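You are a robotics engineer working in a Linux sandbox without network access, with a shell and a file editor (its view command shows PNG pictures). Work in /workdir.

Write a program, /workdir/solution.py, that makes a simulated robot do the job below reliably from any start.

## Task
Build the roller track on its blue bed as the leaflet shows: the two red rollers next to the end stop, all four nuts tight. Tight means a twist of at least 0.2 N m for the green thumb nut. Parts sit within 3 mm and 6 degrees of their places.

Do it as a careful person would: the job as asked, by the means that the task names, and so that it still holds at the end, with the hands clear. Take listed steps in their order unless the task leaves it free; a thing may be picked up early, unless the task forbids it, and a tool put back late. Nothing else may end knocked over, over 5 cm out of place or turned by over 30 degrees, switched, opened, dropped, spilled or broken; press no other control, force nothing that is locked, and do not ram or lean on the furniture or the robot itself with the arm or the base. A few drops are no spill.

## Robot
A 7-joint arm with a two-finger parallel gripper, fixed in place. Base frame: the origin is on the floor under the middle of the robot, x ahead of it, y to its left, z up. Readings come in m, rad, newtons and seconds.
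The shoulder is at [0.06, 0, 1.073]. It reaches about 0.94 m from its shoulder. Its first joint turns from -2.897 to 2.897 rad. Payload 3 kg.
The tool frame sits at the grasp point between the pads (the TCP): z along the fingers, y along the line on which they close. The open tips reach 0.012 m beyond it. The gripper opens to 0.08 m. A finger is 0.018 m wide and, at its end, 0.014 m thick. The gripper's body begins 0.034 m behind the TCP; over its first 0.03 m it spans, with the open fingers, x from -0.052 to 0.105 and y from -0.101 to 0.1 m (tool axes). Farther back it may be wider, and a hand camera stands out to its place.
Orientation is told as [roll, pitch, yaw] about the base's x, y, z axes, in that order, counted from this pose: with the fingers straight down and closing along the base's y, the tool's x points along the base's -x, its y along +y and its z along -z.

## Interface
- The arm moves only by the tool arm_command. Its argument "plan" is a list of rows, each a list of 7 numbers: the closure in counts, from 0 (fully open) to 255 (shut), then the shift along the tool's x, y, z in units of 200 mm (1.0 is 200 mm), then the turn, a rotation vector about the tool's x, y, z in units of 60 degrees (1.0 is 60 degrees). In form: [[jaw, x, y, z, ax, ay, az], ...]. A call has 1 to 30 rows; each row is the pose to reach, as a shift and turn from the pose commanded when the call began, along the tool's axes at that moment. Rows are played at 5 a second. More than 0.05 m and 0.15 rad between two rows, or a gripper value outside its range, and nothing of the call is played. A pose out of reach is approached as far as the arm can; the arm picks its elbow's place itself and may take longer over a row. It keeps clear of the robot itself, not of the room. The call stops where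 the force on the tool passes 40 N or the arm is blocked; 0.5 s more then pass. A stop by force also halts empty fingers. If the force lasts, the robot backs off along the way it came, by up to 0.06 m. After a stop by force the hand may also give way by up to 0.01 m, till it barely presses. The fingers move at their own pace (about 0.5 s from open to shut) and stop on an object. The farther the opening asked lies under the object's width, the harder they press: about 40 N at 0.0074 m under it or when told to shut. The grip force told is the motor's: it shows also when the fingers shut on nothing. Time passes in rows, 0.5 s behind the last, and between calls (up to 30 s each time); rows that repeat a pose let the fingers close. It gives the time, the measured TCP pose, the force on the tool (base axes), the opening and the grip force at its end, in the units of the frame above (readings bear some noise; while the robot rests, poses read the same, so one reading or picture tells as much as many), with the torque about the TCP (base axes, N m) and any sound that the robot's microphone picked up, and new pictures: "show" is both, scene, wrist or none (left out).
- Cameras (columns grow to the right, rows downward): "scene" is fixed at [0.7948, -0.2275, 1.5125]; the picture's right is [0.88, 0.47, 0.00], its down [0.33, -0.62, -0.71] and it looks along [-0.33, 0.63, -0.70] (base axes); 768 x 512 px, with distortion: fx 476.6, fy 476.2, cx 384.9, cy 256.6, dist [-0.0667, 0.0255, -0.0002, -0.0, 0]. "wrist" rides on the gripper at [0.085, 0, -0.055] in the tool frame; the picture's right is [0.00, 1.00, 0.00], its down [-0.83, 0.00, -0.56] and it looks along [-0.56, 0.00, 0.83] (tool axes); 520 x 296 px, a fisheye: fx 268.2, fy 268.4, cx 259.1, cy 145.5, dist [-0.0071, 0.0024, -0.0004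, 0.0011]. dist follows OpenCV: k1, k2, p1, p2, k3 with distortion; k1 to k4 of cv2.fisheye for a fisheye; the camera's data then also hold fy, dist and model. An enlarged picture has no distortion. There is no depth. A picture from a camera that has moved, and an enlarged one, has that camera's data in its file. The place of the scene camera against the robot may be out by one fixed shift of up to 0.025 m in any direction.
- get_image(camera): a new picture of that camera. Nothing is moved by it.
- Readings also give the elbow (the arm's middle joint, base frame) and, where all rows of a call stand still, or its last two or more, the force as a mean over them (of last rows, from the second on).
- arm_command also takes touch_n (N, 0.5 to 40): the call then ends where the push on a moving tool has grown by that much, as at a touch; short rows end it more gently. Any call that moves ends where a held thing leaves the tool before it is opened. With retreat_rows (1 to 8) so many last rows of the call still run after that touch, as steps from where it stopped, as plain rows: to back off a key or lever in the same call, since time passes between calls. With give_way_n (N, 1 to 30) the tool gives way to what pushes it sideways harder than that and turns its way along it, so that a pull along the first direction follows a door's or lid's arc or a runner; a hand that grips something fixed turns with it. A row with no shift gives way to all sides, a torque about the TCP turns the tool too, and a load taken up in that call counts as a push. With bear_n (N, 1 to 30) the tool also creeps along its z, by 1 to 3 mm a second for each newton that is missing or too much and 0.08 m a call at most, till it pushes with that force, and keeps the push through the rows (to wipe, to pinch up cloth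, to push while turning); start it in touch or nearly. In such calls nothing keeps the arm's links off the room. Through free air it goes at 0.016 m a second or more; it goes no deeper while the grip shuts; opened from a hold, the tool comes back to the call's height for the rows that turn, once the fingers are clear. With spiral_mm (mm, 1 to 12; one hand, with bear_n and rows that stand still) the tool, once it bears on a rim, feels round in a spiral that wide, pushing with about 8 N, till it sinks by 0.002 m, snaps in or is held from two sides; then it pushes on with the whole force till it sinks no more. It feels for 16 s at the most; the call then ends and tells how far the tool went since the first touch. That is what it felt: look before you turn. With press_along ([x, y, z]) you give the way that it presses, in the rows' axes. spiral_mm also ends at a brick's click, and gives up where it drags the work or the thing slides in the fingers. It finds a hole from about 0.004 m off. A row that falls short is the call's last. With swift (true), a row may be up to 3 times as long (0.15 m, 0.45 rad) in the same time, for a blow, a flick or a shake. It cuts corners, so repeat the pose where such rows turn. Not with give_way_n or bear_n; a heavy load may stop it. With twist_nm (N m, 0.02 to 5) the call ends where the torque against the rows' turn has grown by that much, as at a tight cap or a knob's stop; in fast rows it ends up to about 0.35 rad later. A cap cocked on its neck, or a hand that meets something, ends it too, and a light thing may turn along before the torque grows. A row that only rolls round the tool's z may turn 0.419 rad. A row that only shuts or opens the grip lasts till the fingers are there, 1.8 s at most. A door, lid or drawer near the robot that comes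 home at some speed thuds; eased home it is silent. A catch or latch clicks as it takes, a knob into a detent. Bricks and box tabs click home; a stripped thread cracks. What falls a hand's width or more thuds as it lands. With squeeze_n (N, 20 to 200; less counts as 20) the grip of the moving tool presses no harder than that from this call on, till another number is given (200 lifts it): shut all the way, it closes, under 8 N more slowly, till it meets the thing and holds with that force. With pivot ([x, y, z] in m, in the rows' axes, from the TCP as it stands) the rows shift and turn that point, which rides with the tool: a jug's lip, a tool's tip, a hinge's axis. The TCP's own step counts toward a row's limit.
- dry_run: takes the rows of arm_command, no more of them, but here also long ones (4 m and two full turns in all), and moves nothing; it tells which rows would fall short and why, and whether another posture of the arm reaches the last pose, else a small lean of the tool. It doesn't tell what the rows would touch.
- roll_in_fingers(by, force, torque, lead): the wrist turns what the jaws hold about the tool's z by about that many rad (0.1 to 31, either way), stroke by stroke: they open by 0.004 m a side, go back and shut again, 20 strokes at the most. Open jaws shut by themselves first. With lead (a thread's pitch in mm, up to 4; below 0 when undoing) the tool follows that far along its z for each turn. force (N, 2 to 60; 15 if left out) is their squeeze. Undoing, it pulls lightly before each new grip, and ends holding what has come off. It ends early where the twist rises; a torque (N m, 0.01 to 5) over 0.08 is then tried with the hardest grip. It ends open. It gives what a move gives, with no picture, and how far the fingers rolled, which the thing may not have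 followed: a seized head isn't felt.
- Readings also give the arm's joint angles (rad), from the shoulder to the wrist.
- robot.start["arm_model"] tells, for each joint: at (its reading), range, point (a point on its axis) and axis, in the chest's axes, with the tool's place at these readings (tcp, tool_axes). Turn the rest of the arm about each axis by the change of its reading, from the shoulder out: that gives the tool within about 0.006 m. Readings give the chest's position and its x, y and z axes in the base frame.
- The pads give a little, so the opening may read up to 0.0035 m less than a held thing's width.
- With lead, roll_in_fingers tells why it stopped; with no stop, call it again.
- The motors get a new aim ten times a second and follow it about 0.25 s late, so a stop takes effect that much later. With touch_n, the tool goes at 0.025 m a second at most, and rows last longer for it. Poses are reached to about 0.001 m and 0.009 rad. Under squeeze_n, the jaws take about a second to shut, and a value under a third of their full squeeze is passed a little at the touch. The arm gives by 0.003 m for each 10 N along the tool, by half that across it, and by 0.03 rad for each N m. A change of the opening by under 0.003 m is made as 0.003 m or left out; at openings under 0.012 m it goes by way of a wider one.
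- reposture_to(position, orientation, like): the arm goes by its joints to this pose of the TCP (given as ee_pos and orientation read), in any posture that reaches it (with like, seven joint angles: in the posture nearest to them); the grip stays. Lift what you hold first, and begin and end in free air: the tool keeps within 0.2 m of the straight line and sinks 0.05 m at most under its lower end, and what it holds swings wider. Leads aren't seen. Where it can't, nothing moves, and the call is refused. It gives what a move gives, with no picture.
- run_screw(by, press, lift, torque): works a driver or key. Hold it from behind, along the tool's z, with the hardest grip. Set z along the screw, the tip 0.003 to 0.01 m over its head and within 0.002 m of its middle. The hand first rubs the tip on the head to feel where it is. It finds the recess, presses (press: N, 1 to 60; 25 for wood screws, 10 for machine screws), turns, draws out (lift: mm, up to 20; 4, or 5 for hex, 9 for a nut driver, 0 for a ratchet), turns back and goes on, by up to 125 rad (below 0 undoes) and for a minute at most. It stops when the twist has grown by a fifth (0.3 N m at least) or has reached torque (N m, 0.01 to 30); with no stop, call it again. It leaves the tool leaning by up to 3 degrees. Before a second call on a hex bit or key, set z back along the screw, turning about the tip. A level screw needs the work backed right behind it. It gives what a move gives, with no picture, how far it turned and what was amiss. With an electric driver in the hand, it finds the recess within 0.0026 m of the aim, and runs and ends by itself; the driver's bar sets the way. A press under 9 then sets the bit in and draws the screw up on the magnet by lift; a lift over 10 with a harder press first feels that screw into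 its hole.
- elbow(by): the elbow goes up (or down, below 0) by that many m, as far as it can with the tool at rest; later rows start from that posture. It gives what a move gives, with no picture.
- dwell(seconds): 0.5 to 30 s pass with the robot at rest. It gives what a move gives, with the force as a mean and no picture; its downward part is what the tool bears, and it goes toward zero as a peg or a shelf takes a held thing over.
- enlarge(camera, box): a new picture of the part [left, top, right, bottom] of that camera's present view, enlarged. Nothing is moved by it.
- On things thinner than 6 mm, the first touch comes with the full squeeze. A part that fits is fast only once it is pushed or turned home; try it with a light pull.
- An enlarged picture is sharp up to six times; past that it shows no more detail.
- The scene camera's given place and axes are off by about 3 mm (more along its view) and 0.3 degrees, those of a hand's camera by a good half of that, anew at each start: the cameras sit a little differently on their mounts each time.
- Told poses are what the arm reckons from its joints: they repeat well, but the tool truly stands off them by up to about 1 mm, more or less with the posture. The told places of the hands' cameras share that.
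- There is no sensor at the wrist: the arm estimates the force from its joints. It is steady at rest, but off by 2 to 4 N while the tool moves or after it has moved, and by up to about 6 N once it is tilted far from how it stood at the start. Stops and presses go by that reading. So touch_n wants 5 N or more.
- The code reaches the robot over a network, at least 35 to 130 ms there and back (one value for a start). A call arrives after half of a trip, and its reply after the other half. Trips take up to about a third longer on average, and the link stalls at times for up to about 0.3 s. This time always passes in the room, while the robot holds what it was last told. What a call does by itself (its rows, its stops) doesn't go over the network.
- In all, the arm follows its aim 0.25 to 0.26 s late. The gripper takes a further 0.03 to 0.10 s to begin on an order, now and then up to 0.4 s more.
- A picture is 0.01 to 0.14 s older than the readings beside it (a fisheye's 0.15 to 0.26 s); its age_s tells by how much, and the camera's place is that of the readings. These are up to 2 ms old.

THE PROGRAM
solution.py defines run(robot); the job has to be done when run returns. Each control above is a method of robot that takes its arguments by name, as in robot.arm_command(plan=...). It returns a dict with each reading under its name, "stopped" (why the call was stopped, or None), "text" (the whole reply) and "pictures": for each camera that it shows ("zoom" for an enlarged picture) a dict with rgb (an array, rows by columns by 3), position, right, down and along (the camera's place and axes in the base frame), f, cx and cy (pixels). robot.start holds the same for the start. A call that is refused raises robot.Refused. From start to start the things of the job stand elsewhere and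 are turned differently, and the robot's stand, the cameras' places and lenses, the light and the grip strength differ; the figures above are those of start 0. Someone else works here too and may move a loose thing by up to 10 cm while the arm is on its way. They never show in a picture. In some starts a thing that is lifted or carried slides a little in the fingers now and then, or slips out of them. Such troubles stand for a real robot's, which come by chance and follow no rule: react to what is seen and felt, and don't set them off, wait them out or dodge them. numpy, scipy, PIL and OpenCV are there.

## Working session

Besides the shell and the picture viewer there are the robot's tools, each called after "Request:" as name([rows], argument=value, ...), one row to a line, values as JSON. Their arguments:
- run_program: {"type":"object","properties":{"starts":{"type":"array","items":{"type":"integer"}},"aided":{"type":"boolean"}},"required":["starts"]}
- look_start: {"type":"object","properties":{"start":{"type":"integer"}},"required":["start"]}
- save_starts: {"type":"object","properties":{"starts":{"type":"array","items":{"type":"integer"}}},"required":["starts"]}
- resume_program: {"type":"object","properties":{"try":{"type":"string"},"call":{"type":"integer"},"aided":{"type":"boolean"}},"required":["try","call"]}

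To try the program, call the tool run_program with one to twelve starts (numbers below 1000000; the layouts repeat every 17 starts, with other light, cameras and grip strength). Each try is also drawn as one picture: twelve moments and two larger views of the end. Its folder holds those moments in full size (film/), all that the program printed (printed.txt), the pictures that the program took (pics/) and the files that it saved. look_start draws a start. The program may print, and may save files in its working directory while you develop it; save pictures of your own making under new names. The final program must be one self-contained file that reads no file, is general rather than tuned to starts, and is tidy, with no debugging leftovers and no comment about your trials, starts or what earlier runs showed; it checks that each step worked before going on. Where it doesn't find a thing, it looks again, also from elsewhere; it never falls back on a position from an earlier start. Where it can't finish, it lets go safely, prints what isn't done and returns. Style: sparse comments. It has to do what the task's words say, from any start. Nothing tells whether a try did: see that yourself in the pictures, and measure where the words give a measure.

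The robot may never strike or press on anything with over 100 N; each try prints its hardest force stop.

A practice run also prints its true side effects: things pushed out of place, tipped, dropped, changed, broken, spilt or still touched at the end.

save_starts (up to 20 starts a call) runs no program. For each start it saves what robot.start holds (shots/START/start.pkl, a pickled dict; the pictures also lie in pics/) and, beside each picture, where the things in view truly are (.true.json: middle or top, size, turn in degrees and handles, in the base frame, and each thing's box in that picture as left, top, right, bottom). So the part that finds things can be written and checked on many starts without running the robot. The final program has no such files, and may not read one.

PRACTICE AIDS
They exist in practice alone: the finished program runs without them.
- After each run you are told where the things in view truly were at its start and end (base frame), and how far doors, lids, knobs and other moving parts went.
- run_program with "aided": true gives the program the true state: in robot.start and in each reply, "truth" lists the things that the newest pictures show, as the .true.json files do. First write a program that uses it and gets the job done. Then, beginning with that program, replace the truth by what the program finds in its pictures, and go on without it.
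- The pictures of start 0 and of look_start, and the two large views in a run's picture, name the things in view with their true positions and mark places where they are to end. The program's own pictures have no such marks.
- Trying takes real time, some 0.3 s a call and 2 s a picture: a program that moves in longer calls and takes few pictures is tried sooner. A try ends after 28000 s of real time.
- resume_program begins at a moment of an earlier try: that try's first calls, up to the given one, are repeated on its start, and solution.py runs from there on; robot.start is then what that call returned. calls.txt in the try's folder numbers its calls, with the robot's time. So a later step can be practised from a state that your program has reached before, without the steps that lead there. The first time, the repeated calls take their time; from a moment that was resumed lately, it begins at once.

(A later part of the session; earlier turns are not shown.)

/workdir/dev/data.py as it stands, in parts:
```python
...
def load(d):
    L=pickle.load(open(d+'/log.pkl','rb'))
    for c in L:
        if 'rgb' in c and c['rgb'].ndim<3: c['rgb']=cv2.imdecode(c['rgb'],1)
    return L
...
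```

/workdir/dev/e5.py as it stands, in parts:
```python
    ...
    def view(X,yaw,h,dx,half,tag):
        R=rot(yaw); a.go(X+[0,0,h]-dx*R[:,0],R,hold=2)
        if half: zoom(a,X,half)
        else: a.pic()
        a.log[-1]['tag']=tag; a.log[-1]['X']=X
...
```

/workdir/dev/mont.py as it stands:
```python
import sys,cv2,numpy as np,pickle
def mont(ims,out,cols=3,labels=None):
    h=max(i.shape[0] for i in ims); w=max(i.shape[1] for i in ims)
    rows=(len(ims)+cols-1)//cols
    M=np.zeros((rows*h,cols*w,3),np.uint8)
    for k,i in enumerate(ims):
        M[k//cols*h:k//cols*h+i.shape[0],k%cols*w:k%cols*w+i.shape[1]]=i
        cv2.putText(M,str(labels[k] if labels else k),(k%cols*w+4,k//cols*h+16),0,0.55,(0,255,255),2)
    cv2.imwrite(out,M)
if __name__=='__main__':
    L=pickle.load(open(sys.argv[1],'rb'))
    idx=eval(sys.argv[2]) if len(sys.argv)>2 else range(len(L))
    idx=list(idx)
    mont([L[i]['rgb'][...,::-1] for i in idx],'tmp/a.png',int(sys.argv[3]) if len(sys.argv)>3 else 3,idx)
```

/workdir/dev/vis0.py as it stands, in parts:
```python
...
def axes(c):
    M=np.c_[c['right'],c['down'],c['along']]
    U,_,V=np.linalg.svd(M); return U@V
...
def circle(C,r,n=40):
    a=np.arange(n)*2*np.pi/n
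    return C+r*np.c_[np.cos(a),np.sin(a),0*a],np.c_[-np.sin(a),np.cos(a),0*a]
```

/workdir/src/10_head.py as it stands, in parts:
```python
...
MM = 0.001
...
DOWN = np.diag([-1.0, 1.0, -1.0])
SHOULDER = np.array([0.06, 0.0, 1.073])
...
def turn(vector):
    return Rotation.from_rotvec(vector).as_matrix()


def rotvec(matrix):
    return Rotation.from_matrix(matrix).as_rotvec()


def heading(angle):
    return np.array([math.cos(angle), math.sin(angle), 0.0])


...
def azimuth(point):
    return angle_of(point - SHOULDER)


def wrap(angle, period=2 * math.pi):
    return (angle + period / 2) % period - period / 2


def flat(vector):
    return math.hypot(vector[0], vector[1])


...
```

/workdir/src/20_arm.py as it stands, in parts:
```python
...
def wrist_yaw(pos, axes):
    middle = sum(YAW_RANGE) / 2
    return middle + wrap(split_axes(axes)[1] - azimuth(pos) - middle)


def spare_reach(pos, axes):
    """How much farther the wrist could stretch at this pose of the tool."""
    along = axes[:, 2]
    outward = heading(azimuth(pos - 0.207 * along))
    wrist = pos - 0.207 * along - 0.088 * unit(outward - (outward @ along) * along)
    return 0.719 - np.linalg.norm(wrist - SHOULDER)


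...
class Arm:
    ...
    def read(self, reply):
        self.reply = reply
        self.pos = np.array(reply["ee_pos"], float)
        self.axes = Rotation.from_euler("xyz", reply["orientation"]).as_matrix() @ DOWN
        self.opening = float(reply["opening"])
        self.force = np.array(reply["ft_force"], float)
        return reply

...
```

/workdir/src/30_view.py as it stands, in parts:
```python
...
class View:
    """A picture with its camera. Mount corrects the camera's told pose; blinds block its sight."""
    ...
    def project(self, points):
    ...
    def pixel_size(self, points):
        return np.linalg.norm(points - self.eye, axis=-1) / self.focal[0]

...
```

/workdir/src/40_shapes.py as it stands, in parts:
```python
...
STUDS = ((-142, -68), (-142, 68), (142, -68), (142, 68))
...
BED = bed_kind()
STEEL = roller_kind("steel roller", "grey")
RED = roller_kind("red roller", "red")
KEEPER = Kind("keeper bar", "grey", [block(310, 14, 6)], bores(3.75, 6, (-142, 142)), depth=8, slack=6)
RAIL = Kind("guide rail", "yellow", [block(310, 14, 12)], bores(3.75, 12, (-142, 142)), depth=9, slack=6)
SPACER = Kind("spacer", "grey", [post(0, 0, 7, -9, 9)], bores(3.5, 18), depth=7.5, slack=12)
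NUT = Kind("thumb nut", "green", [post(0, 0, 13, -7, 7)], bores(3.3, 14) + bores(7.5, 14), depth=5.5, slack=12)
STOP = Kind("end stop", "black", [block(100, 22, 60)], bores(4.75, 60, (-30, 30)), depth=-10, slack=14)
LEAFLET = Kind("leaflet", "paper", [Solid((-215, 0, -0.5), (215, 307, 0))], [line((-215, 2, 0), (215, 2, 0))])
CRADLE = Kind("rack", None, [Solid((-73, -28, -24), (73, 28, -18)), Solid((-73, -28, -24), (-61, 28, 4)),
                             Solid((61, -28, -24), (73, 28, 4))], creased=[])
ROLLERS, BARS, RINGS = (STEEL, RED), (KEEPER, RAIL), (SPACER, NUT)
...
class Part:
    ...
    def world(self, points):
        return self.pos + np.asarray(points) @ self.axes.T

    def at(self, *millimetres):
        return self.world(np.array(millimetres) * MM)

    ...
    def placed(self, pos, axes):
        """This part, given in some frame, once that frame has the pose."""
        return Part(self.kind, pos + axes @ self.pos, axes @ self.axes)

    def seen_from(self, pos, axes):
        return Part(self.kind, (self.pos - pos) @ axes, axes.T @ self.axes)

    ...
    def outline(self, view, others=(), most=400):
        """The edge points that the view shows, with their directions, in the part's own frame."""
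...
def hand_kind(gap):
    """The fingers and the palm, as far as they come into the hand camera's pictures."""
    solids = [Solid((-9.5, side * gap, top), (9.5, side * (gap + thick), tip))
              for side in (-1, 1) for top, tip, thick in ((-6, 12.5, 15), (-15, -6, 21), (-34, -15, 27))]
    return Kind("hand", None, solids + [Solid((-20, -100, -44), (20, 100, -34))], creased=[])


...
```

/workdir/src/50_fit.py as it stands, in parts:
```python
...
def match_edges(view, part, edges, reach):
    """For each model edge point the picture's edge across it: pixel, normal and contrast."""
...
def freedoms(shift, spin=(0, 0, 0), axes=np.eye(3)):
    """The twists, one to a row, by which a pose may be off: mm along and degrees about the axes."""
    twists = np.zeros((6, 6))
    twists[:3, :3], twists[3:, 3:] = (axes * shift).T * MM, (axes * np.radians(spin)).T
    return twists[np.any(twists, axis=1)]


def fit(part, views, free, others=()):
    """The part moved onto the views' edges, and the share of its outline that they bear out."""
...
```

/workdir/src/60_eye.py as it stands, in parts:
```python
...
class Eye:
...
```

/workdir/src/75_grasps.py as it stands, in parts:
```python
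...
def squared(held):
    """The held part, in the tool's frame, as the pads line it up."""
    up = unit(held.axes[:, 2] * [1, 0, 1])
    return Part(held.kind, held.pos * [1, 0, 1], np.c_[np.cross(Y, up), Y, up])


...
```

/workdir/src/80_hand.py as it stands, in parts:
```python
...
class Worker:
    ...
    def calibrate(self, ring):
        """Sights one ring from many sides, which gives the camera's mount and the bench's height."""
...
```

```bash
cd /workdir; cat dev/data.py | head -30; cat > dev/replay.py <<'EOF'
import pickle, glob, sys, time, os
exec(''.join(open(f).read() for f in sorted(glob.glob('/workdir/src/*.py'))))
np.set_printoptions(precision=2, suppress=True, linewidth=200)
KINDS = {k.name: k for k in (BED, STEEL, RED, KEEPER, RAIL, SPACER, NUT, STOP, LEAFLET, CRADLE)}
def fm(v, d=1): return '(' + ' '.join(f'{x:.{d}f}' for x in np.ravel(v)) + ')'
def unpack(t):
    if t[0] == 'hand': return Part(hand_kind(round(abs(t[3]) / MM * 2) / 2 if t[3] > 0 else round((abs(t[3]) / MM - 15) * 2) / 2), t[1], t[2])
    return Part(KINDS[t[0]], t[1], t[2])
def records(run, whos=None):
    rgb = {}
    with open(f'/workdir/runs/{run}/fits.pkl', 'rb') as f:
        while True:
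            try: r = pickle.load(f)
            except Exception: return
            if r[0] == 'rgb': rgb[r[1]] = r[2]; continue
            _, call, who, part, views, free, others, res, q, truth = r
            if whos and not who.startswith(whos): continue
            V = []
            for d in views:
                v = View.__new__(View); v.__dict__.update(d); v.rgb = cv2.imdecode(rgb[d['key']], 1); v.blinds = [unpack(b) for b in d['blinds']]; V.append(v)
            yield dict(call=call, who=who, part=unpack(part), views=V, free=free, others=[unpack(o) for o in others], res=unpack(res), q=q, truth=truth)
def overlay(view, parts, others=(), s=1, dots=True):
    im = np.ascontiguousarray(np.clip(view.rgb[..., ::-1] * (110 / max(view.rgb.mean(), 40)), 0, 255).astype(np.uint8))
    if s != 1: im = cv2.resize(im, None, fx=s, fy=s, interpolation=cv2.INTER_CUBIC)
    for p in parts if dots else []:
        e = p.outline(view, [o for o in others if o is not p], 250)
        if not len(e): continue
        px, n, c = match_edges(view, p, e, .6e-3); q = view.project(p.world(e[:, :3]))
        ok = (np.linalg.norm(px - q, axis=1) < 2 * np.maximum(.2e-3 / view.pixel_size(p.world(e[:, :3])), .7)) & (c > .1)
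        for (x, y), o in zip(q, ok): cv2.circle(im, (int(((x + .5) * s - .5) * 16), int(((y + .5) * s - .5) * 16)), 12, (0, 255, 0) if o else (0, 0, 255), -1, cv2.LINE_AA, 4)
    return im
def mont(ims, cols, path='/workdir/tmp/a.png'):
    h = max(i.shape[0] for i in ims); w = max(i.shape[1] for i in ims); rows = -(-len(ims) // cols)
    out = np.zeros((rows * h, cols * w, 3), np.uint8)
    for k, i in enumerate(ims): out[k // cols * h:k // cols * h + i.shape[0], k % cols * w:k % cols * w + i.shape[1]] = i
    cv2.imwrite(path, out)
EOF
cat > tmp/t1.py <<'EOF'
exec(open('/workdir/dev/replay.py').read())
ims=[]
for run in ('018_start7','018_start9','018_start15'):
  for r in records(run,'inspect'):
    v=r['views'][0]; hand=v.blinds[0]; kind=r['part'].kind
    held=squared(r['part'].seen_from(hand.pos,hand.axes))
    out=[]
    for z in (0,-0.002,0.002):
      start=Part(kind,held.pos+[0,0,z],held.axes).placed(hand.pos,hand.axes)
      p,q=fit(start,[v],freedoms((0 if kind in BARS else 0.5,1.2,4),(0,1.5,0.3),hand.axes))
      h=p.seen_from(hand.pos,hand.axes)
      out.append(f'q{q:.2f} {fm(h.pos*1e3)}')
    print(run[9:],r['call'],kind.name[:4],*out,'true',r['truth'] is not None and fm((r['truth']-hand.pos)@hand.axes*1e3))
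    if run=='018_start7' and r['call'] in (91,119,215,221,243,252): ims.append(overlay(v,[p]))
mont(ims,3)
EOF
python3 tmp/t1.py
```

```text
import pickle, glob, cv2, numpy as np, sys, math, time
sys.path.insert(0,'/workdir/dev')
from mont import mont
def load(d):
    L=pickle.load(open(d+'/log.pkl','rb'))
    for c in L:
        if 'rgb' in c and c['rgb'].ndim<3: c['rgb']=cv2.imdecode(c['rgb'],1)
    return L
DS=['/workdir/runs/008_start%d'%s for s in (17,35,53,71,89,107,125,144,163)]
def src(*names):
    return ''.join(open(f).read() for f in sorted(glob.glob('/workdir/src/*.py')) if not names or any(n in f for n in names))
7 59 stee q0.87 (-0.5 -1.3 4.0) q0.87 (-0.5 -1.3 3.9) q0.87 (-0.5 -1.3 4.2) true (-1.0 0.2 3.5)
7 65 stee q0.88 (0.0 0.0 4.1) q0.86 (0.1 0.0 4.0) q0.88 (0.0 0.0 4.2) true (-1.3 -0.3 4.1)
7 85 stee q0.90 (-0.7 -1.3 3.7) q0.90 (-0.7 -1.3 3.6) q0.90 (-0.7 -1.2 3.8) true (-1.4 -0.4 3.4)
7 91 stee q0.88 (-0.3 0.3 3.3) q0.89 (-0.3 0.3 3.2) q0.88 (-0.3 0.3 3.5) true (-1.6 -0.3 3.9)
7 95 stee q0.85 (-0.6 0.1 2.5) q0.85 (-0.6 0.1 2.3) q0.86 (-0.6 0.1 2.8) true (-1.7 -0.1 3.5)
7 113 stee q0.86 (-0.6 -1.2 3.7) q0.86 (-0.6 -1.2 3.5) q0.87 (-0.6 -1.2 3.8) true (-1.3 -0.4 4.2)
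7 119 stee q0.87 (-0.0 0.8 3.5) q0.86 (-0.0 0.8 3.4) q0.87 (-0.1 0.8 3.6) true (-0.6 -0.6 3.8)
7 138 stee q0.90 (-0.1 -1.4 5.0) q0.90 (-0.1 -1.4 4.9) q0.90 (-0.1 -1.4 5.0) true (-0.7 -0.3 4.5)
7 145 stee q0.87 (0.1 0.2 5.2) q0.88 (0.1 0.2 5.0) q0.87 (0.1 0.2 5.2) true (-0.6 -0.3 4.6)
7 164 red  q0.84 (-0.4 -1.3 4.2) q0.84 (-0.4 -1.3 4.1) q0.84 (-0.4 -1.3 4.2) true (-1.6 0.1 4.0)
7 170 red  q0.85 (0.2 0.3 4.3) q0.85 (0.2 0.3 4.2) q0.85 (0.2 0.2 4.4) true (-0.4 -0.3 3.9)
7 189 red  q0.88 (-0.5 -1.0 4.2) q0.88 (-0.5 -1.0 4.1) q0.89 (-0.5 -1.0 4.3) true (-1.0 -0.3 3.7)
7 195 red  q0.79 (-0.1 0.6 4.2) q0.79 (-0.1 0.6 4.1) q0.79 (-0.1 0.6 4.4) true (-1.0 0.3 4.3)
7 215 keep q0.96 (0.2 -1.2 4.3) q0.94 (0.2 -1.2 3.8) q0.97 (0.2 -1.2 4.7) true (0.4 -0.8 3.7)
7 221 keep q0.99 (0.2 -1.1 3.6) q0.98 (0.2 -1.1 3.4) q0.99 (0.2 -1.1 3.9) true (0.1 -0.4 3.1)
7 243 keep q0.99 (-0.6 -1.0 4.7) q1.00 (-0.6 -1.0 4.4) q1.00 (-0.6 -1.0 5.1) true (-1.1 -0.3 3.3)
7 249 keep q0.92 (-0.6 -1.3 4.4) q0.89 (-0.6 -1.3 3.9) q0.94 (-0.6 -1.3 4.9) true (-1.3 -0.4 3.6)
7 252 keep q0.96 (-0.6 -1.4 5.3) q0.96 (-0.6 -1.5 4.8) q0.92 (-0.6 -1.4 5.9) true (-0.8 0.2 3.1)
7 270 spac q0.97 (-0.2 -1.1 4.8) q0.97 (-0.1 -1.1 4.8) q0.97 (-0.2 -1.1 4.8) true (-0.3 -0.1 5.1)
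7 275 spac q1.00 (-0.1 -0.4 5.2) q1.00 (-0.1 -0.4 5.2) q1.00 (-0.2 -0.4 5.3) true (-0.4 -0.0 5.2)
7 278 spac q1.00 (-0.1 -0.5 4.9) q1.00 (-0.1 -0.5 4.9) q1.00 (-0.2 -0.5 4.9) true (-0.3 -0.4 4.9)
9 60 stee q0.90 (-0.3 -0.8 3.4) q0.90 (-0.3 -0.8 3.3) q0.90 (-0.3 -0.8 3.5) true (-1.9 0.0 3.1)
9 66 stee q0.89 (-0.6 0.6 3.3) q0.90 (-0.6 0.6 3.2) q0.87 (-0.6 0.6 3.4) true (-1.6 -0.4 3.8)
9 84 stee q0.91 (-0.2 -1.0 3.3) q0.91 (-0.2 -1.0 3.2) q0.91 (-0.2 -1.0 3.5) true (-1.8 -0.7 3.4)
9 90 stee q0.88 (-0.6 1.1 2.9) q0.89 (-0.6 1.1 2.8) q0.88 (-0.7 1.1 3.1) true (-1.3 0.2 3.8)
15 60 stee q0.91 (-0.2 -0.3 3.5) q0.91 (-0.2 -0.3 3.4) q0.91 (-0.2 -0.3 3.7) true (0.6 -0.5 3.7)
15 66 stee q0.89 (0.1 1.1 3.6) q0.88 (0.1 1.1 3.5) q0.89 (0.1 1.1 3.8) true (1.1 -0.1 3.5)
15 84 stee q0.85 (-0.2 0.1 3.0) q0.85 (-0.2 0.1 2.8) q0.85 (-0.2 0.1 3.1) true (1.0 0.1 3.6)
15 90 stee q0.90 (-0.1 0.7 3.3) q0.89 (-0.1 0.7 3.2) q0.90 (-0.1 0.7 3.5) true (0.6 0.0 4.0)
15 108 stee q0.86 (-0.2 -0.1 3.6) q0.86 (-0.2 -0.1 3.5) q0.85 (-0.2 -0.1 3.7) true (0.6 0.3 3.5)
15 114 stee q0.91 (-0.3 0.9 3.6) q0.92 (-0.3 0.9 3.4) q0.91 (-0.3 0.9 3.7) true (-0.2 -0.2 4.0)
```

```bash
cd /workdir; cat > tmp/t2.py <<'EOF'
exec(open('/workdir/dev/replay.py').read())
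for run in ('018_start7',):
  for r in records(run,'inspect'):
    v=r['views'][0]; hand=v.blinds[0]
    print(r['call'], fm((v.told[0]-hand.pos)@hand.axes*1e3,2), fm(np.degrees(rotvec(hand.axes.T@v.told[1])),2))
EOF
python3 tmp/t2.py; grep -A12 "^52 " runs/018_start7/moves.txt | cut -c1-200; grep -A10 "^60 " runs/018_start7/moves.txt | cut -c1-200
```

```text
59 (85.36 -1.13 -55.00) (-26.74 -26.80 87.01)
65 (86.42 0.16 -55.12) (-26.78 -26.83 87.00)
85 (85.09 -1.10 -55.30) (-26.72 -26.79 86.99)
91 (85.96 0.46 -55.56) (-26.80 -26.80 87.10)
95 (85.92 0.09 -55.46) (-26.83 -26.74 86.99)
113 (85.15 -1.07 -55.47) (-26.81 -26.81 87.06)
119 (86.23 0.94 -55.50) (-26.74 -26.79 87.06)
138 (85.28 -1.23 -55.51) (-26.85 -26.78 87.07)
145 (86.01 0.47 -55.64) (-26.75 -26.68 87.11)
164 (85.14 -1.21 -55.43) (-26.84 -26.76 87.05)
170 (86.17 0.41 -55.33) (-26.78 -26.80 87.05)
189 (85.35 -0.87 -55.33) (-26.80 -26.89 87.06)
195 (86.17 0.58 -55.30) (-26.78 -26.76 87.00)
215 (85.17 -1.09 -55.36) (-26.77 -26.87 87.05)
221 (84.93 -1.08 -55.68) (-26.80 -26.78 86.96)
243 (85.36 -0.90 -55.32) (-26.78 -26.81 87.03)
249 (85.44 -1.22 -55.40) (-26.77 -26.77 87.04)
252 (85.35 -1.39 -55.13) (-26.81 -26.76 86.94)
270 (85.23 -1.12 -55.34) (-26.84 -26.75 87.12)
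275 (86.00 -0.31 -55.29) (-26.74 -26.88 87.08)
278 (85.78 -0.53 -55.39) (-26.75 -26.86 86.98)
60 t156 arm_18  p(361.8 572.4 877.5) o(0.0 0.5 -134.2) F(0.4 0.8 -2.5) T(0.02 -0.06 0.12) op27.0/41  
##   locate_bed bed q0.88 d(-0.4 0.3 0.1) r(-0.1 -0.0 0.2) E(0.4 0.9 1.2)
64 t160 arm_7  p(306.1 628.7 858.1) o(0.0 0.5 -134.2) F(0.7 0.3 -2.1) T(-0.01 0.24 -0.17) op27.0/41  
##   inspect_grip steel  q0.83 d(-0.5 0.7 -0.5) r(-0.0 -0.1 -0.3) E(-1.3 0.2 -0.1)
66 t163 arm_14 touch_n=6 p(305.8 628.6 801.4) o(0.0 0.5 -134.2) F(0.2 0.0 -0.8) T(-0.03 0.11 0.01) op27.0/41  
67 t165 arm_4  p(305.6 629.8 802.1) o(0.0 0.5 -133.7) F(0.6 -0.5 -0.7) T(-0.07 0.07 -0.03) op27.0/41  
68 t167 arm_8 touch_n=6 p(305.2 629.7 777.0) o(0.0 0.2 -133.7) F(0.3 -0.1 1.4) T(-0.04 0.38 -0.07) op27.0/41  
## lower True off(0.1 0.5 -1.9) F(0.3 -0.1 1.4)
69 t168 arm_3  p(305.2 629.4 776.8) o(0.2 0.6 -133.7) F(0.1 1.0 -0.6) T(-0.05 0.18 -0.07) op32.0/0  
70 t173 arm_18 touch_n=15 p(305.1 630.0 852.9) o(0.2 0.6 -133.7) F(1.1 0.3 -1.2) T(0.06 0.33 -0.07) op32.0/0  
71 t174 arm_3  p(305.2 630.0 852.8) o(0.2 0.6 -133.7) F(1.0 0.2 -1.1) T(0.07 0.32 -0.05) op79.6/0  
```

View /workdir/tmp/a.png

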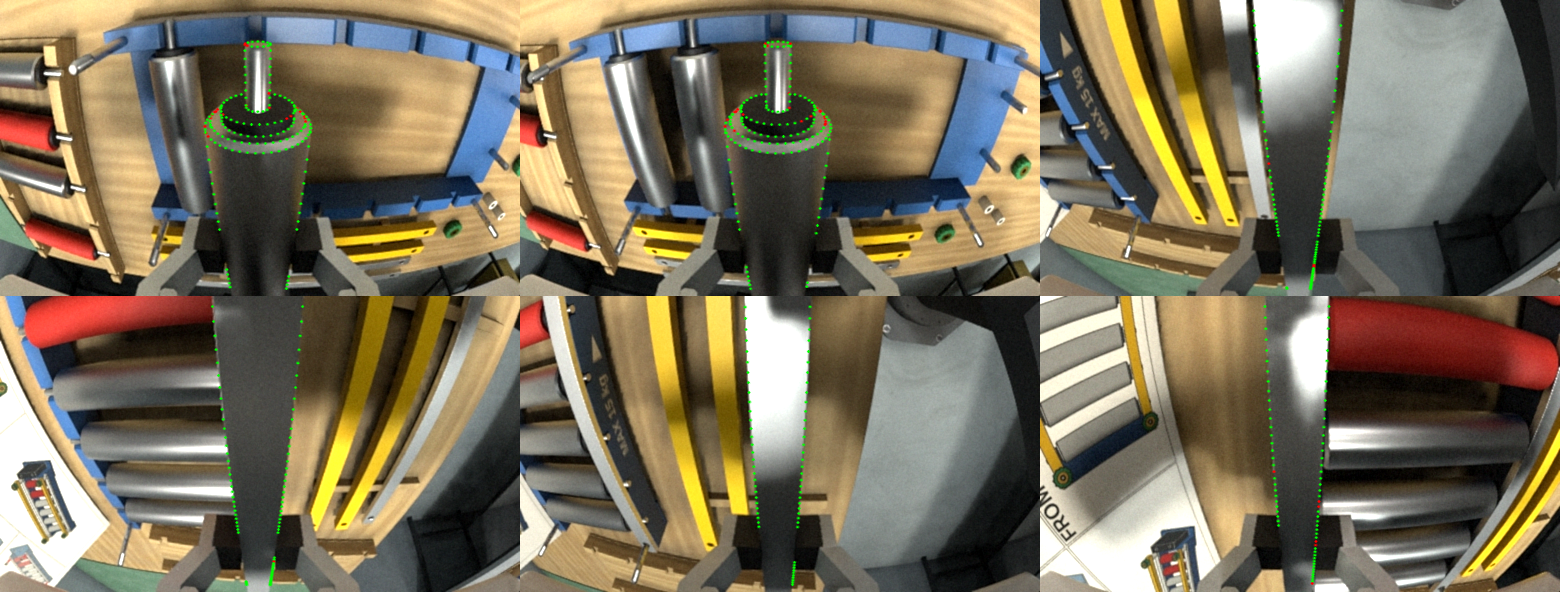

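```bash
cd /workdir; cat > tmp/t2.py <<'EOF'
exec(open('/workdir/dev/replay.py').read())
for run in ('018_start7','018_start15'):
  seen=set()
  for r in records(run,('calib','examine','inspect','locate')):
    v=r['views'][0]; hand=v.blinds[0]
    d=v.told[0]-hand.pos-hand.axes@[.085,0,-.055]
    if r['call']<125 or run=='018_start7' and r['call']>200: print(r['call'],r['who'][:5], 'pos',fm(hand.pos*1e3,0),'yaw%.2f'%wrist_yaw(hand.pos,hand.axes),'tool',fm(d@hand.axes*1e3,2),'base',fm(d*1e3,2))
EOF
python3 tmp/t2.py | head -90
```

```text
23 calib pos (476 317 858) yaw-1.60 tool (-0.05 1.32 -0.47) base (1.10 0.73 0.47)
25 calib pos (476 316 958) yaw-1.60 tool (-0.26 0.92 -0.57) base (0.90 0.33 0.57)
27 calib pos (476 317 858) yaw-0.00 tool (-1.21 -0.28 -0.53) base (1.13 0.51 0.53)
29 calib pos (476 317 958) yaw-0.00 tool (-1.07 -0.30 -0.63) base (1.03 0.41 0.63)
31 calib pos (476 316 858) yaw1.60 tool (-0.05 -1.39 -0.50) base (1.05 0.91 0.50)
33 calib pos (476 317 957) yaw1.60 tool (0.22 -0.92 -0.50) base (0.85 0.41 0.50)
35 calib pos (476 317 858) yaw3.10 tool (1.08 0.02 -0.50) base (0.90 0.59 0.50)
37 calib pos (476 316 958) yaw3.10 tool (1.38 0.11 -0.20) base (1.20 0.69 0.20)
39 calib pos (442 288 880) yaw1.61 tool (0.25 -1.31 -0.12) base (1.08 0.55 0.56)
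41 calib pos (511 344 880) yaw1.60 tool (0.28 -0.96 -0.94) base (1.13 0.55 0.55)
43 calib pos (512 344 880) yaw0.00 tool (-0.71 -0.06 -0.65) base (0.74 0.49 0.37)
45 calib pos (441 290 880) yaw-0.00 tool (-1.24 -0.51 -0.27) base (1.16 0.24 0.68)
47 calib pos (427 381 878) yaw-0.15 tool (-0.92 -0.38 -0.44) base (0.96 0.25 0.44)
49 calib pos (524 253 878) yaw0.15 tool (-0.88 -0.10 -0.24) base (0.76 0.45 0.24)
52 exami pos (25 598 864) yaw0.56 tool (0.23 -1.08 -0.37) base (1.01 0.44 0.37)
52 exami pos (25 598 864) yaw0.56 tool (0.23 -1.08 -0.37) base (1.01 0.44 0.37)
59 inspe pos (2 630 858) yaw0.52 tool (0.36 -1.13 -0.00) base (1.13 0.35 0.00)
63 locat pos (362 572 878) yaw2.86 tool (1.07 0.37 -0.53) base (1.00 0.51 0.54)
65 inspe pos (306 629 858) yaw2.74 tool (1.42 0.16 -0.12) base (1.10 0.91 0.14)
77 exami pos (116 661 865) yaw0.71 tool (0.32 -1.16 -0.20) base (1.13 0.42 0.20)
77 exami pos (116 661 865) yaw0.71 tool (0.32 -1.16 -0.20) base (1.13 0.42 0.20)
85 inspe pos (94 695 857) yaw0.66 tool (0.09 -1.10 -0.30) base (0.95 0.56 0.30)
89 locat pos (394 540 879) yaw2.92 tool (1.30 0.32 -0.07) base (1.14 0.70 0.08)
91 inspe pos (339 598 857) yaw2.80 tool (0.96 0.46 -0.56) base (1.00 0.36 0.57)
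95 inspe pos (339 599 786) yaw2.81 tool (0.92 0.09 -0.46) base (0.68 0.58 0.50)
106 exami pos (162 693 865) yaw0.76 tool (0.55 -1.28 -0.17) base (1.36 0.29 0.17)
106 exami pos (162 693 865) yaw0.76 tool (0.55 -1.28 -0.17) base (1.36 0.29 0.17)
113 inspe pos (140 727 858) yaw0.72 tool (0.15 -1.07 -0.47) base (0.96 0.49 0.47)
117 locat pos (429 509 878) yaw3.00 tool (1.24 0.37 -0.60) base (1.13 0.63 0.61)
119 inspe pos (372 565 858) yaw2.88 tool (1.23 0.94 -0.50) base (1.53 0.23 0.51)
207 exami pos (276 329 854) yaw1.36 tool (0.21 -0.90 -0.80) base (0.88 0.38 0.75)
207 exami pos (276 329 854) yaw1.36 tool (0.21 -0.90 -0.80) base (0.88 0.38 0.75)
207 exami pos (276 329 854) yaw1.36 tool (0.21 -0.90 -0.80) base (0.88 0.38 0.75)
215 inspe pos (207 398 854) yaw1.14 tool (0.17 -1.09 -0.36) base (0.93 0.61 0.32)
219 locat pos (325 335 950) yaw1.47 tool (0.44 -1.08 -0.27) base (1.10 0.44 0.19)
221 inspe pos (339 501 854) yaw1.31 tool (-0.07 -1.08 -0.68) base (0.80 0.74 0.69)
236 exami pos (288 364 853) yaw1.34 tool (0.34 -1.36 -0.37) base (1.20 0.72 0.38)
236 exami pos (288 364 853) yaw1.34 tool (0.34 -1.36 -0.37) base (1.20 0.72 0.38)
236 exami pos (288 364 853) yaw1.34 tool (0.34 -1.36 -0.37) base (1.20 0.72 0.38)
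243 inspe pos (233 423 853) yaw1.17 tool (0.36 -0.90 -0.32) base (0.89 0.38 0.33)
247 locat pos (402 451 1006) yaw1.45 tool (0.30 -1.09 -0.70) base (0.97 0.57 0.70)
249 inspe pos (436 598 852) yaw1.36 tool (0.44 -1.22 -0.40) base (1.17 0.57 0.40)
252 inspe pos (435 599 816) yaw1.36 tool (0.35 -1.39 -0.13) base (1.22 0.75 0.13)
263 exami pos (467 298 852) yaw1.46 tool (-0.23 -0.93 -0.34) base (0.68 0.67 0.35)
270 inspe pos (487 265 854) yaw1.54 tool (0.23 -1.12 -0.34) base (1.08 0.37 0.35)
273 locat pos (199 609 927) yaw1.55 tool (0.97 -0.69 -0.09) base (1.11 0.44 0.09)
275 inspe pos (238 598 854) yaw1.62 tool (1.00 -0.31 -0.29) base (1.04 0.07 0.29)
278 inspe pos (238 598 828) yaw1.62 tool (0.78 -0.53 -0.39) base (0.88 0.33 0.39)
287 exami pos (454 351 852) yaw1.37 tool (0.10 -0.90 -0.42) base (0.83 0.36 0.43)
24 calib pos (675 188 856) yaw-1.60 tool (0.91 -0.30 -0.57) base (-0.53 0.80 0.58)
26 calib pos (676 190 958) yaw-1.60 tool (0.98 -0.37 -0.13) base (-0.62 0.84 0.13)
28 calib pos (676 189 858) yaw0.00 tool (0.43 0.83 -0.11) base (-0.66 0.67 0.10)
30 calib pos (676 189 958) yaw0.00 tool (0.34 1.12 -0.31) base (-0.66 0.97 0.30)
32 calib pos (676 190 858) yaw1.60 tool (-0.73 0.08 -0.30) base (-0.31 0.66 0.30)
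34 calib pos (676 190 958) yaw1.60 tool (-0.66 0.21 -0.20) base (-0.41 0.56 0.20)
36 calib pos (676 189 858) yaw3.10 tool (-0.09 -1.02 -0.41) base (-0.35 0.96 0.40)
38 calib pos (676 190 958) yaw3.10 tool (-0.19 -0.63 -0.50) base (-0.35 0.56 0.50)
40 calib pos (633 175 880) yaw1.61 tool (-0.78 0.03 -0.54) base (-0.46 0.67 0.49)
42 calib pos (718 203 880) yaw1.60 tool (-1.03 0.37 -0.38) base (-0.53 0.91 0.48)
44 calib pos (718 202 880) yaw-0.00 tool (0.45 0.74 -0.10) base (-0.59 0.59 0.25)
46 calib pos (634 176 880) yaw0.00 tool (0.40 1.22 -0.34) base (-0.83 1.02 0.18)
48 calib pos (651 266 878) yaw-0.12 tool (0.20 0.93 -0.11) base (-0.47 0.83 0.10)
50 calib pos (699 113 877) yaw0.12 tool (0.38 1.11 -0.23) base (-0.68 0.96 0.23)
53 exami pos (171 564 867) yaw0.98 tool (-1.11 -0.27 -0.47) base (-0.59 0.98 0.47)
53 exami pos (171 564 867) yaw0.98 tool (-1.11 -0.27 -0.47) base (-0.59 0.98 0.47)
60 inspe pos (148 596 858) yaw0.93 tool (-0.89 -0.20 -0.27) base (-0.49 0.78 0.27)
64 locat pos (292 564 877) yaw-0.29 tool (-0.07 0.79 -0.20) base (-0.57 0.55 0.21)
66 inspe pos (353 514 858) yaw-0.16 tool (-0.32 1.12 -0.31) base (-0.67 0.95 0.31)
77 exami pos (256 647 865) yaw1.08 tool (-0.86 -0.02 -0.38) base (-0.60 0.62 0.38)
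77 exami pos (256 647 865) yaw1.08 tool (-0.86 -0.02 -0.38) base (-0.60 0.62 0.38)
84 inspe pos (227 676 857) yaw1.03 tool (-0.93 0.08 -0.50) base (-0.71 0.60 0.50)
88 locat pos (326 536 878) yaw-0.21 tool (0.11 0.70 -0.61) base (-0.62 0.35 0.61)
90 inspe pos (388 484 858) yaw-0.08 tool (-0.24 0.71 -0.33) base (-0.40 0.63 0.33)
101 exami pos (294 686 864) yaw1.12 tool (-0.96 -0.31 -0.37) base (-0.47 0.90 0.37)
101 exami pos (294 686 864) yaw1.12 tool (-0.96 -0.31 -0.37) base (-0.47 0.90 0.37)
108 inspe pos (267 716 858) yaw1.07 tool (-0.68 -0.02 -0.47) base (-0.47 0.50 0.47)
112 locat pos (362 506 878) yaw-0.14 tool (-0.24 0.94 -0.16) base (-0.58 0.78 0.16)
114 inspe pos (425 456 858) yaw-0.00 tool (-0.38 0.92 -0.46) base (-0.48 0.88 0.46)
```

```bash
cd /workdir; cat > tmp/t3.py <<'EOF'
exec(open('/workdir/dev/replay.py').read())
for run in ('018_start7','018_start9','018_start15'):
  R=list(records(run,('calib',)))
  ring=R[0]['part']; top=ring.at(0,0,ring.kind.half[2]/MM)
  S=[(r['views'][0], r['views'][0].project(r['res'].pos+top-ring.pos)) for r in R if r['q']>.65]
  told=[v.told for v,_ in S]; hands=[v.blinds[0] for v,_ in S]
  rel=hands[0].axes.T@told[0][1]; a=np.array([.085,0,-.055])
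  b=np.mean([t[0]-h.pos-h.axes@a for t,h in zip(told,hands)],axis=0)
  for name in ('told','tcp','tcppos','avg','avgall'):
    for (v,_),t,h in zip(S,told,hands):
      p2=h.pos+h.axes@a; p3=h.pos+t[1]@rel.T@a
      v.told={'told':t,'tcp':(p2,h.axes@rel),'tcppos':(p3,t[1]),'avg':((t[0]-b+p3)/2,t[1]),'avgall':((t[0]-b+p2)/2,t[1]@turn(rotvec(t[1].T@h.axes@rel)/2))}[name]
    m,p,miss=Eye.calibrate(None,S,top)
    print(run,name,fm(m*1e3),fm(p*1e3),'rms%.3f'%np.sqrt(np.mean((miss*1e3)**2)),'truth',R[0]['truth'])
EOF
python3 tmp/t3.py; python3 - <<'EOF'
import pickle
d=pickle.load(open('/workdir/shots/3/start.pkl','rb'))
print({k:v for k,v in d.items() if k not in('pictures','arm_model','text')})
print({k:v for k,v in d['pictures']['wrist'].items() if k!='rgb'})
EOF
```

```text
018_start7 told (0.5 -1.8 -3.9 -3.1 -1.2 -0.9) (475.3 317.1 758.6) rms0.148 truth [0.47 0.32 0.75]
018_start7 tcp (0.2 -1.9 -4.1 -4.3 -0.6 -1.0) (474.2 316.5 757.9) rms0.152 truth [0.47 0.32 0.75]
018_start7 tcppos (0.2 -1.9 -4.2 -3.6 -0.3 -1.0) (474.3 316.5 758.0) rms0.167 truth [0.47 0.32 0.75]
018_start7 avg (0.3 -1.8 -4.0 -3.3 -0.7 -1.0) (474.3 316.6 758.1) rms0.113 truth [0.47 0.32 0.75]
018_start7 avgall (0.3 -1.8 -4.0 -3.7 -0.8 -0.9) (474.3 316.5 758.0) rms0.108 truth [0.47 0.32 0.75]
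018_start9 told (-0.2 -1.0 1.3 0.2 2.0 -3.7) (513.0 196.4 758.5) rms0.172 truth [0.51 0.2  0.75]
018_start9 tcp (-0.3 -1.2 2.0 1.4 1.6 -4.3) (511.5 196.7 757.4) rms0.128 truth [0.51 0.2  0.75]
018_start9 tcppos (-0.2 -1.3 1.9 0.4 2.0 -3.7) (511.6 196.7 757.4) rms0.125 truth [0.51 0.2  0.75]
018_start9 avg (-0.2 -1.2 1.6 0.3 2.0 -3.7) (511.6 196.7 757.7) rms0.120 truth [0.51 0.2  0.75]
018_start9 avgall (-0.3 -1.1 1.6 0.8 1.9 -4.0) (511.6 196.7 757.7) rms0.118 truth [0.51 0.2  0.75]
018_start15 told (-1.9 -2.6 0.1 -0.2 -1.5 0.5) (674.6 187.4 758.5) rms0.157 truth [0.68 0.19 0.75]
018_start15 tcp (-2.3 -2.5 0.2 0.2 0.7 1.1) (675.1 186.6 758.3) rms0.213 truth [0.68 0.19 0.75]
018_start15 tcppos (-2.3 -2.6 -0.1 -0.2 0.4 0.5) (675.1 186.6 758.3) rms0.168 truth [0.68 0.19 0.75]
018_start15 avg (-2.1 -2.5 0.0 -0.1 -0.6 0.5) (675.1 186.6 758.2) rms0.130 truth [0.68 0.19 0.75]
018_start15 avgall (-2.1 -2.5 0.2 0.0 -0.5 0.8) (675.1 186.6 758.2) rms0.153 truth [0.68 0.19 0.75]
{'stopped': None, 'time': 0.0, 'ee_pos': [0.2664, 0.4585, 1.0777], 'orientation': [0.0, 0.0, 0.0], 'ft_force': [0.0, 0.0, 0.0], 'ft_torque': [0.0, 0.0, 0.0], 'opening': 0.08, 'grip_force': 0.1, 'joint angles': [1.145, -0.136, 0.003, 2.21, 0.0, 1.07, 1.148], 'elbow': [0.0758, 0.0351, 1.397], 'chest position': [0.0002, 0.0, 1.0731], 'chest axes': [[1.0, 0.0, 0.0], [0.0, 1.0, 0.0], [0.0, 0.0, 1.0]]}
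{'position': array([0.1823, 0.4584, 1.1331]), 'right': array([ 0.0023,  1.    , -0.0013]), 'down': array([ 0.8267, -0.0012,  0.5627]), 'along': array([ 0.5627, -0.0022, -0.8267]), 'f': 268.2, 'cx': 259.1, 'cy': 145.5, 'fy': 268.4, 'dist': array([-0.0071,  0.0024, -0.0004,  0.0011]), 'model': 'fisheye', 'age_s': 0.197}
```

```bash
cd /workdir; ls shots/4 shots/4/pics; cat > tmp/t4.py <<'EOF'
exec(open('/workdir/dev/replay.py').read())
import json
for s in range(17):
    T=[]
    for f in sorted(glob.glob(f'/workdir/shots/{s}/pics/*.true.json')):
        j=json.load(open(f)); T+= j if isinstance(j,list) else j.get('things',[])
    b=[t for t in T if 'bed' in t['name']][0]; y=math.radians(b['yaw']); p=np.array(b['centre']); p[2]=.74
    bed=Part(BED,p-.0162*heading(y),turn(y*Z))
    def sp(x,yy,z): 
        q=bed.at(x,yy,z); return '%d/%d'%(flat(q-SHOULDER)*1e3, spare_reach(q,DOWN)*1e3)
    print(s,'az%.0f'%math.degrees(azimuth(bed.pos)),'rel%.0f'%math.degrees(wrap(y-azimuth(bed.pos))),'studs',*[sp(x,yy,90) for x,yy in STUDS],'bars',sp(0,-68,110),sp(0,68,110),'stop',sp(173,0,100),'rol',sp(-115,0,60),sp(115,0,60))
EOF
python3 tmp/t4.py
```

```text
shots/4:
pics
start.pkl

shots/4/pics:
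000_scene.json
000_scene.png
000_scene.true.json
000_wrist.json
000_wrist.png
000_wrist.true.json
0 az51 rel-103 studs 689/116 814/-8 622/183 758/47 bars 641/165 774/32 stop 690/115 rol 741/62 691/111
1 az54 rel-96 studs 653/152 783/22 623/182 758/47 bars 622/184 757/49 stop 694/111 rol 710/92 688/115
2 az36 rel-79 studs 558/247 694/111 618/187 743/62 bars 571/235 705/101 stop 692/113 rol 626/176 670/133
3 az55 rel-99 studs 602/203 729/76 555/250 691/114 bars 561/245 696/110 stop 626/179 rol 656/147 621/181
4 az8 rel-110 studs 742/63 860/-54 638/167 773/32 bars 677/129 805/1 stop 701/104 rol 787/16 710/92
5 az46 rel-91 studs 623/181 756/49 618/187 751/54 bars 604/202 740/66 stop 691/115 rol 684/118 680/123
6 az49 rel-90 studs 673/132 807/-1 676/129 809/-3 bars 659/146 795/10 stop 749/57 rol 736/67 737/65
7 az59 rel-103 studs 624/180 748/57 554/251 690/115 bars 573/233 705/101 stop 623/183 rol 675/128 623/179
8 az42 rel-88 studs 568/237 701/104 578/227 709/96 bars 555/251 691/115 stop 652/154 rol 630/172 637/165
9 az47 rel-89 studs 595/209 729/76 598/207 731/74 bars 580/226 716/90 stop 672/134 rol 657/145 659/143
10 az51 rel-96 studs 547/258 675/130 515/289 650/155 bars 512/294 647/159 stop 588/218 rol 602/200 579/222
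11 az48 rel-86 studs 637/168 772/34 660/145 791/14 bars 633/173 768/38 stop 734/71 rol 701/101 718/84
12 az54 rel-93 studs 526/279 656/149 508/296 642/163 bars 497/308 633/173 stop 582/224 rol 583/218 570/231
13 az55 rel86 studs 684/121 549/255 703/102 573/232 bars 679/127 543/263 stop 647/158 rol 613/189 630/172
14 az43 rel-90 studs 570/234 703/102 569/236 702/103 bars 552/254 688/118 stop 643/163 rol 631/171 630/172
15 az49 rel-88 studs 530/275 663/142 541/264 672/133 bars 516/290 652/154 stop 615/191 rol 591/210 599/203
16 az57 rel-100 studs 647/157 774/31 596/208 732/73 bars 606/200 740/66 stop 666/139 rol 701/101 664/139
```

```bash
cd /workdir; tail -12 runs/018_start7/moves.txt | cut -c1-330; grep -l "torque grew" -r runs/01[0-5]*/printed.txt runs/01[0-5]*/*.txt | sort -u | head; python3 - <<'EOF'
import json
j=json.load(open('/workdir/shots/4/pics/000_scene.true.json'))
T=j if isinstance(j,list) else j['things']
print(len(T),[t['name'] for t in T])
EOF
```

```text
    return self.grip(part, *hold)
           ~~~~~~~~~^^^^^^^^^^^^^
  File "solution.py", line 1364, in new
    r = old(self, *a, **k)
  File "solution.py", line 1116, in grip
    self.rise()
    ~~~~~~~~~^^
  File "solution.py", line 1011, in rise
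    raise Trouble("the hand was stopped on its way up")
<run_path>.Trouble: the hand was stopped on its way up

## END real577
runs/014_start7/log.txt
runs/015_start7/log.txt
16 ['track bed', 'steel roller', 'steel roller', 'steel roller', 'steel roller', 'red brake roller', 'red brake roller', 'keeper bar', 'yellow guide rail', 'keeper bar', 'yellow guide rail', 'short spacer', 'short spacer', 'short spacer', 'short spacer', 'end stop']
```

```bash
cd /workdir; grep "^29[0-9] " runs/018_start7/moves.txt | cut -c1-400; tail -32 runs/015_start7/log.txt | cut -c1-220
```

```text
290 t602 arm_18 touch_n=6 p(475.1 316.4 777.2) o(0.2 0.0 120.0) F(1.1 -0.4 0.4) T(-0.11 0.24 -0.11) op26.3/0  
291 t603 arm_4  p(474.7 317.7 776.3) o(0.2 0.0 120.0) F(0.6 -0.7 0.2) T(0.05 0.19 -0.11) op26.3/0  
292 t604 arm_4  p(475.7 316.9 776.2) o(-0.2 0.2 120.0) F(0.7 0.5 -0.1) T(-0.10 0.07 -0.13) op26.3/0  
293 t606 arm_4  p(474.7 317.0 777.4) o(0.2 0.0 120.0) F(0.9 0.1 -0.5) T(-0.02 0.11 -0.28) op26.3/0  
294 t608 arm_7 touch_n=6 p(474.9 316.9 754.9) o(0.2 0.0 120.0) F(0.5 0.2 0.0) T(0.09 0.06 -0.15) op26.3/0  
295 t609 arm_3 squeeze_n=200 p(474.9 316.9 755.0) o(0.2 0.0 120.0) F(0.4 0.2 0.0) T(0.09 0.05 -0.15) op12.5/41  
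296 t613 arm_23 touch_n=15 p(474.9 317.1 823.6) o(0.2 0.0 119.9) F(0.6 0.0 -0.4) T(-0.14 0.25 -0.29) op0.0/30 row 15: the held thing left the tool 
  .t310 arm_9  p(442.2 401.5 828.0) F(0.7 0.3 -1.2) T(0.02 0.31 -0.15) op34.3/0 
  .t312 arm_3  p(442.0 401.0 827.9) F(0.9 -0.9 -0.8) T(-0.40 0.51 -0.11) op25.4/41 
  .t314 arm_27 twist_nm=0.2 p(442.0 401.0 827.9) F(2.4 1.6 0.1) T(-0.32 0.46 0.08) op25.4/41 row 2: the torque grew by the amount asked
TQ -1 0.2 0.03 -0.005 0.08 0.0254 True None
  .t315 arm_3  p(442.0 401.0 828.0) F(0.9 0.8 0.0) T(-0.15 0.37 -0.10) op34.5/0 
  .t316 arm_4  p(442.0 401.0 828.0) F(1.4 0.6 -0.4) T(-0.10 0.39 -0.06) op34.5/0 
  .t318 arm_3  p(442.0 401.0 828.0) F(-0.2 -1.3 0.8) T(0.14 0.23 -0.21) op25.4/41 
  .t319 arm_27 twist_nm=0.3 p(441.9 401.0 828.0) F(2.1 1.4 -0.2) T(0.14 0.21 0.21) op25.4/41 row 3: the torque grew by the amount asked
TQ -1 0.3 0.03 -0.012 0.21 0.0254 True None
  .t321 arm_3  p(441.9 401.0 828.0) F(0.8 0.5 -0.1) T(0.04 0.19 0.05) op34.5/0 
  .t322 arm_4  p(441.9 401.0 828.0) F(0.9 0.7 0.1) T(0.02 0.23 -0.01) op34.5/0 
  .t324 arm_3  p(441.9 401.0 828.0) F(0.4 0.3 0.9) T(-0.21 0.17 0.01) op25.4/41 
  .t325 arm_27 twist_nm=0.4 p(442.0 401.0 828.0) F(1.1 1.3 -1.5) T(0.16 0.13 0.03) op25.4/41 row 2: the torque grew by the amount asked
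TQ -1 0.4 0.03 -0.013 0.03 0.0254 True None
  .t326 arm_3  p(441.9 400.9 828.0) F(0.8 1.2 -0.7) T(-0.08 0.25 -0.12) op34.5/0 
  .t327 arm_4  p(442.0 400.9 828.0) F(0.8 1.3 -0.6) T(-0.09 0.25 -0.11) op34.5/0 
  .t329 arm_3  p(441.8 401.0 828.1) F(-0.5 0.2 0.5) T(-0.48 0.19 -0.21) op25.4/41 
  .t338 arm_27 twist_nm=0.5 p(441.8 401.2 828.0) F(0.3 0.7 -0.9) T(-0.22 -0.05 -0.07) op25.5/41 
TQ -1 0.5 0.03 -0.790 -0.07 0.0255 False None
  .t340 arm_3  p(441.8 401.2 828.0) F(0.4 0.1 -0.6) T(0.02 0.07 0.23) op34.5/0 
  .t342 arm_9  p(441.9 401.1 828.0) F(0.6 0.2 -0.5) T(-0.12 0.05 0.01) op34.5/0 
  .t344 arm_3  p(441.9 401.0 828.1) F(-0.6 -1.1 1.3) T(-0.30 -0.02 0.01) op25.0/41 
  .t345 arm_27 twist_nm=0.6 p(441.9 401.0 828.1) F(1.7 0.7 -1.0) T(-0.40 0.18 0.08) op25.0/41 row 3: the torque grew by the amount asked
TQ -1 0.6 0.03 -0.016 0.08 0.025 True None
  .t346 arm_3  p(441.9 401.0 828.1) F(0.8 0.8 -1.3) T(-0.14 0.04 -0.10) op34.1/0 
  .t348 arm_4  p(442.0 401.0 828.1) F(1.2 0.8 -0.9) T(-0.08 0.14 -0.06) op34.1/0 
  .t350 arm_3  p(441.9 401.0 828.1) F(2.0 1.7 -0.9) T(0.01 0.17 -0.04) op25.0/41 
  .t358 arm_27 twist_nm=0.8 p(442.0 401.4 828.1) F(0.5 0.0 0.0) T(0.11 0.34 0.00) op25.1/41 
TQ -1 0.8 0.03 -0.802 0.0 0.0251 False None
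  .t359 arm_3  p(442.1 401.4 828.1) F(0.6 0.2 -0.5) T(-0.07 0.11 0.02) op34.1/0 
  .t362 arm_9  p(441.8 400.7 828.3) F(0.7 0.9 -0.1) T(-0.18 0.15 -0.14) op34.1/0 
  .t363 arm_4  p(441.7 401.4 867.7) F(1.0 -0.2 -0.9) T(-0.08 0.14 -0.06) op34.1/0 
```

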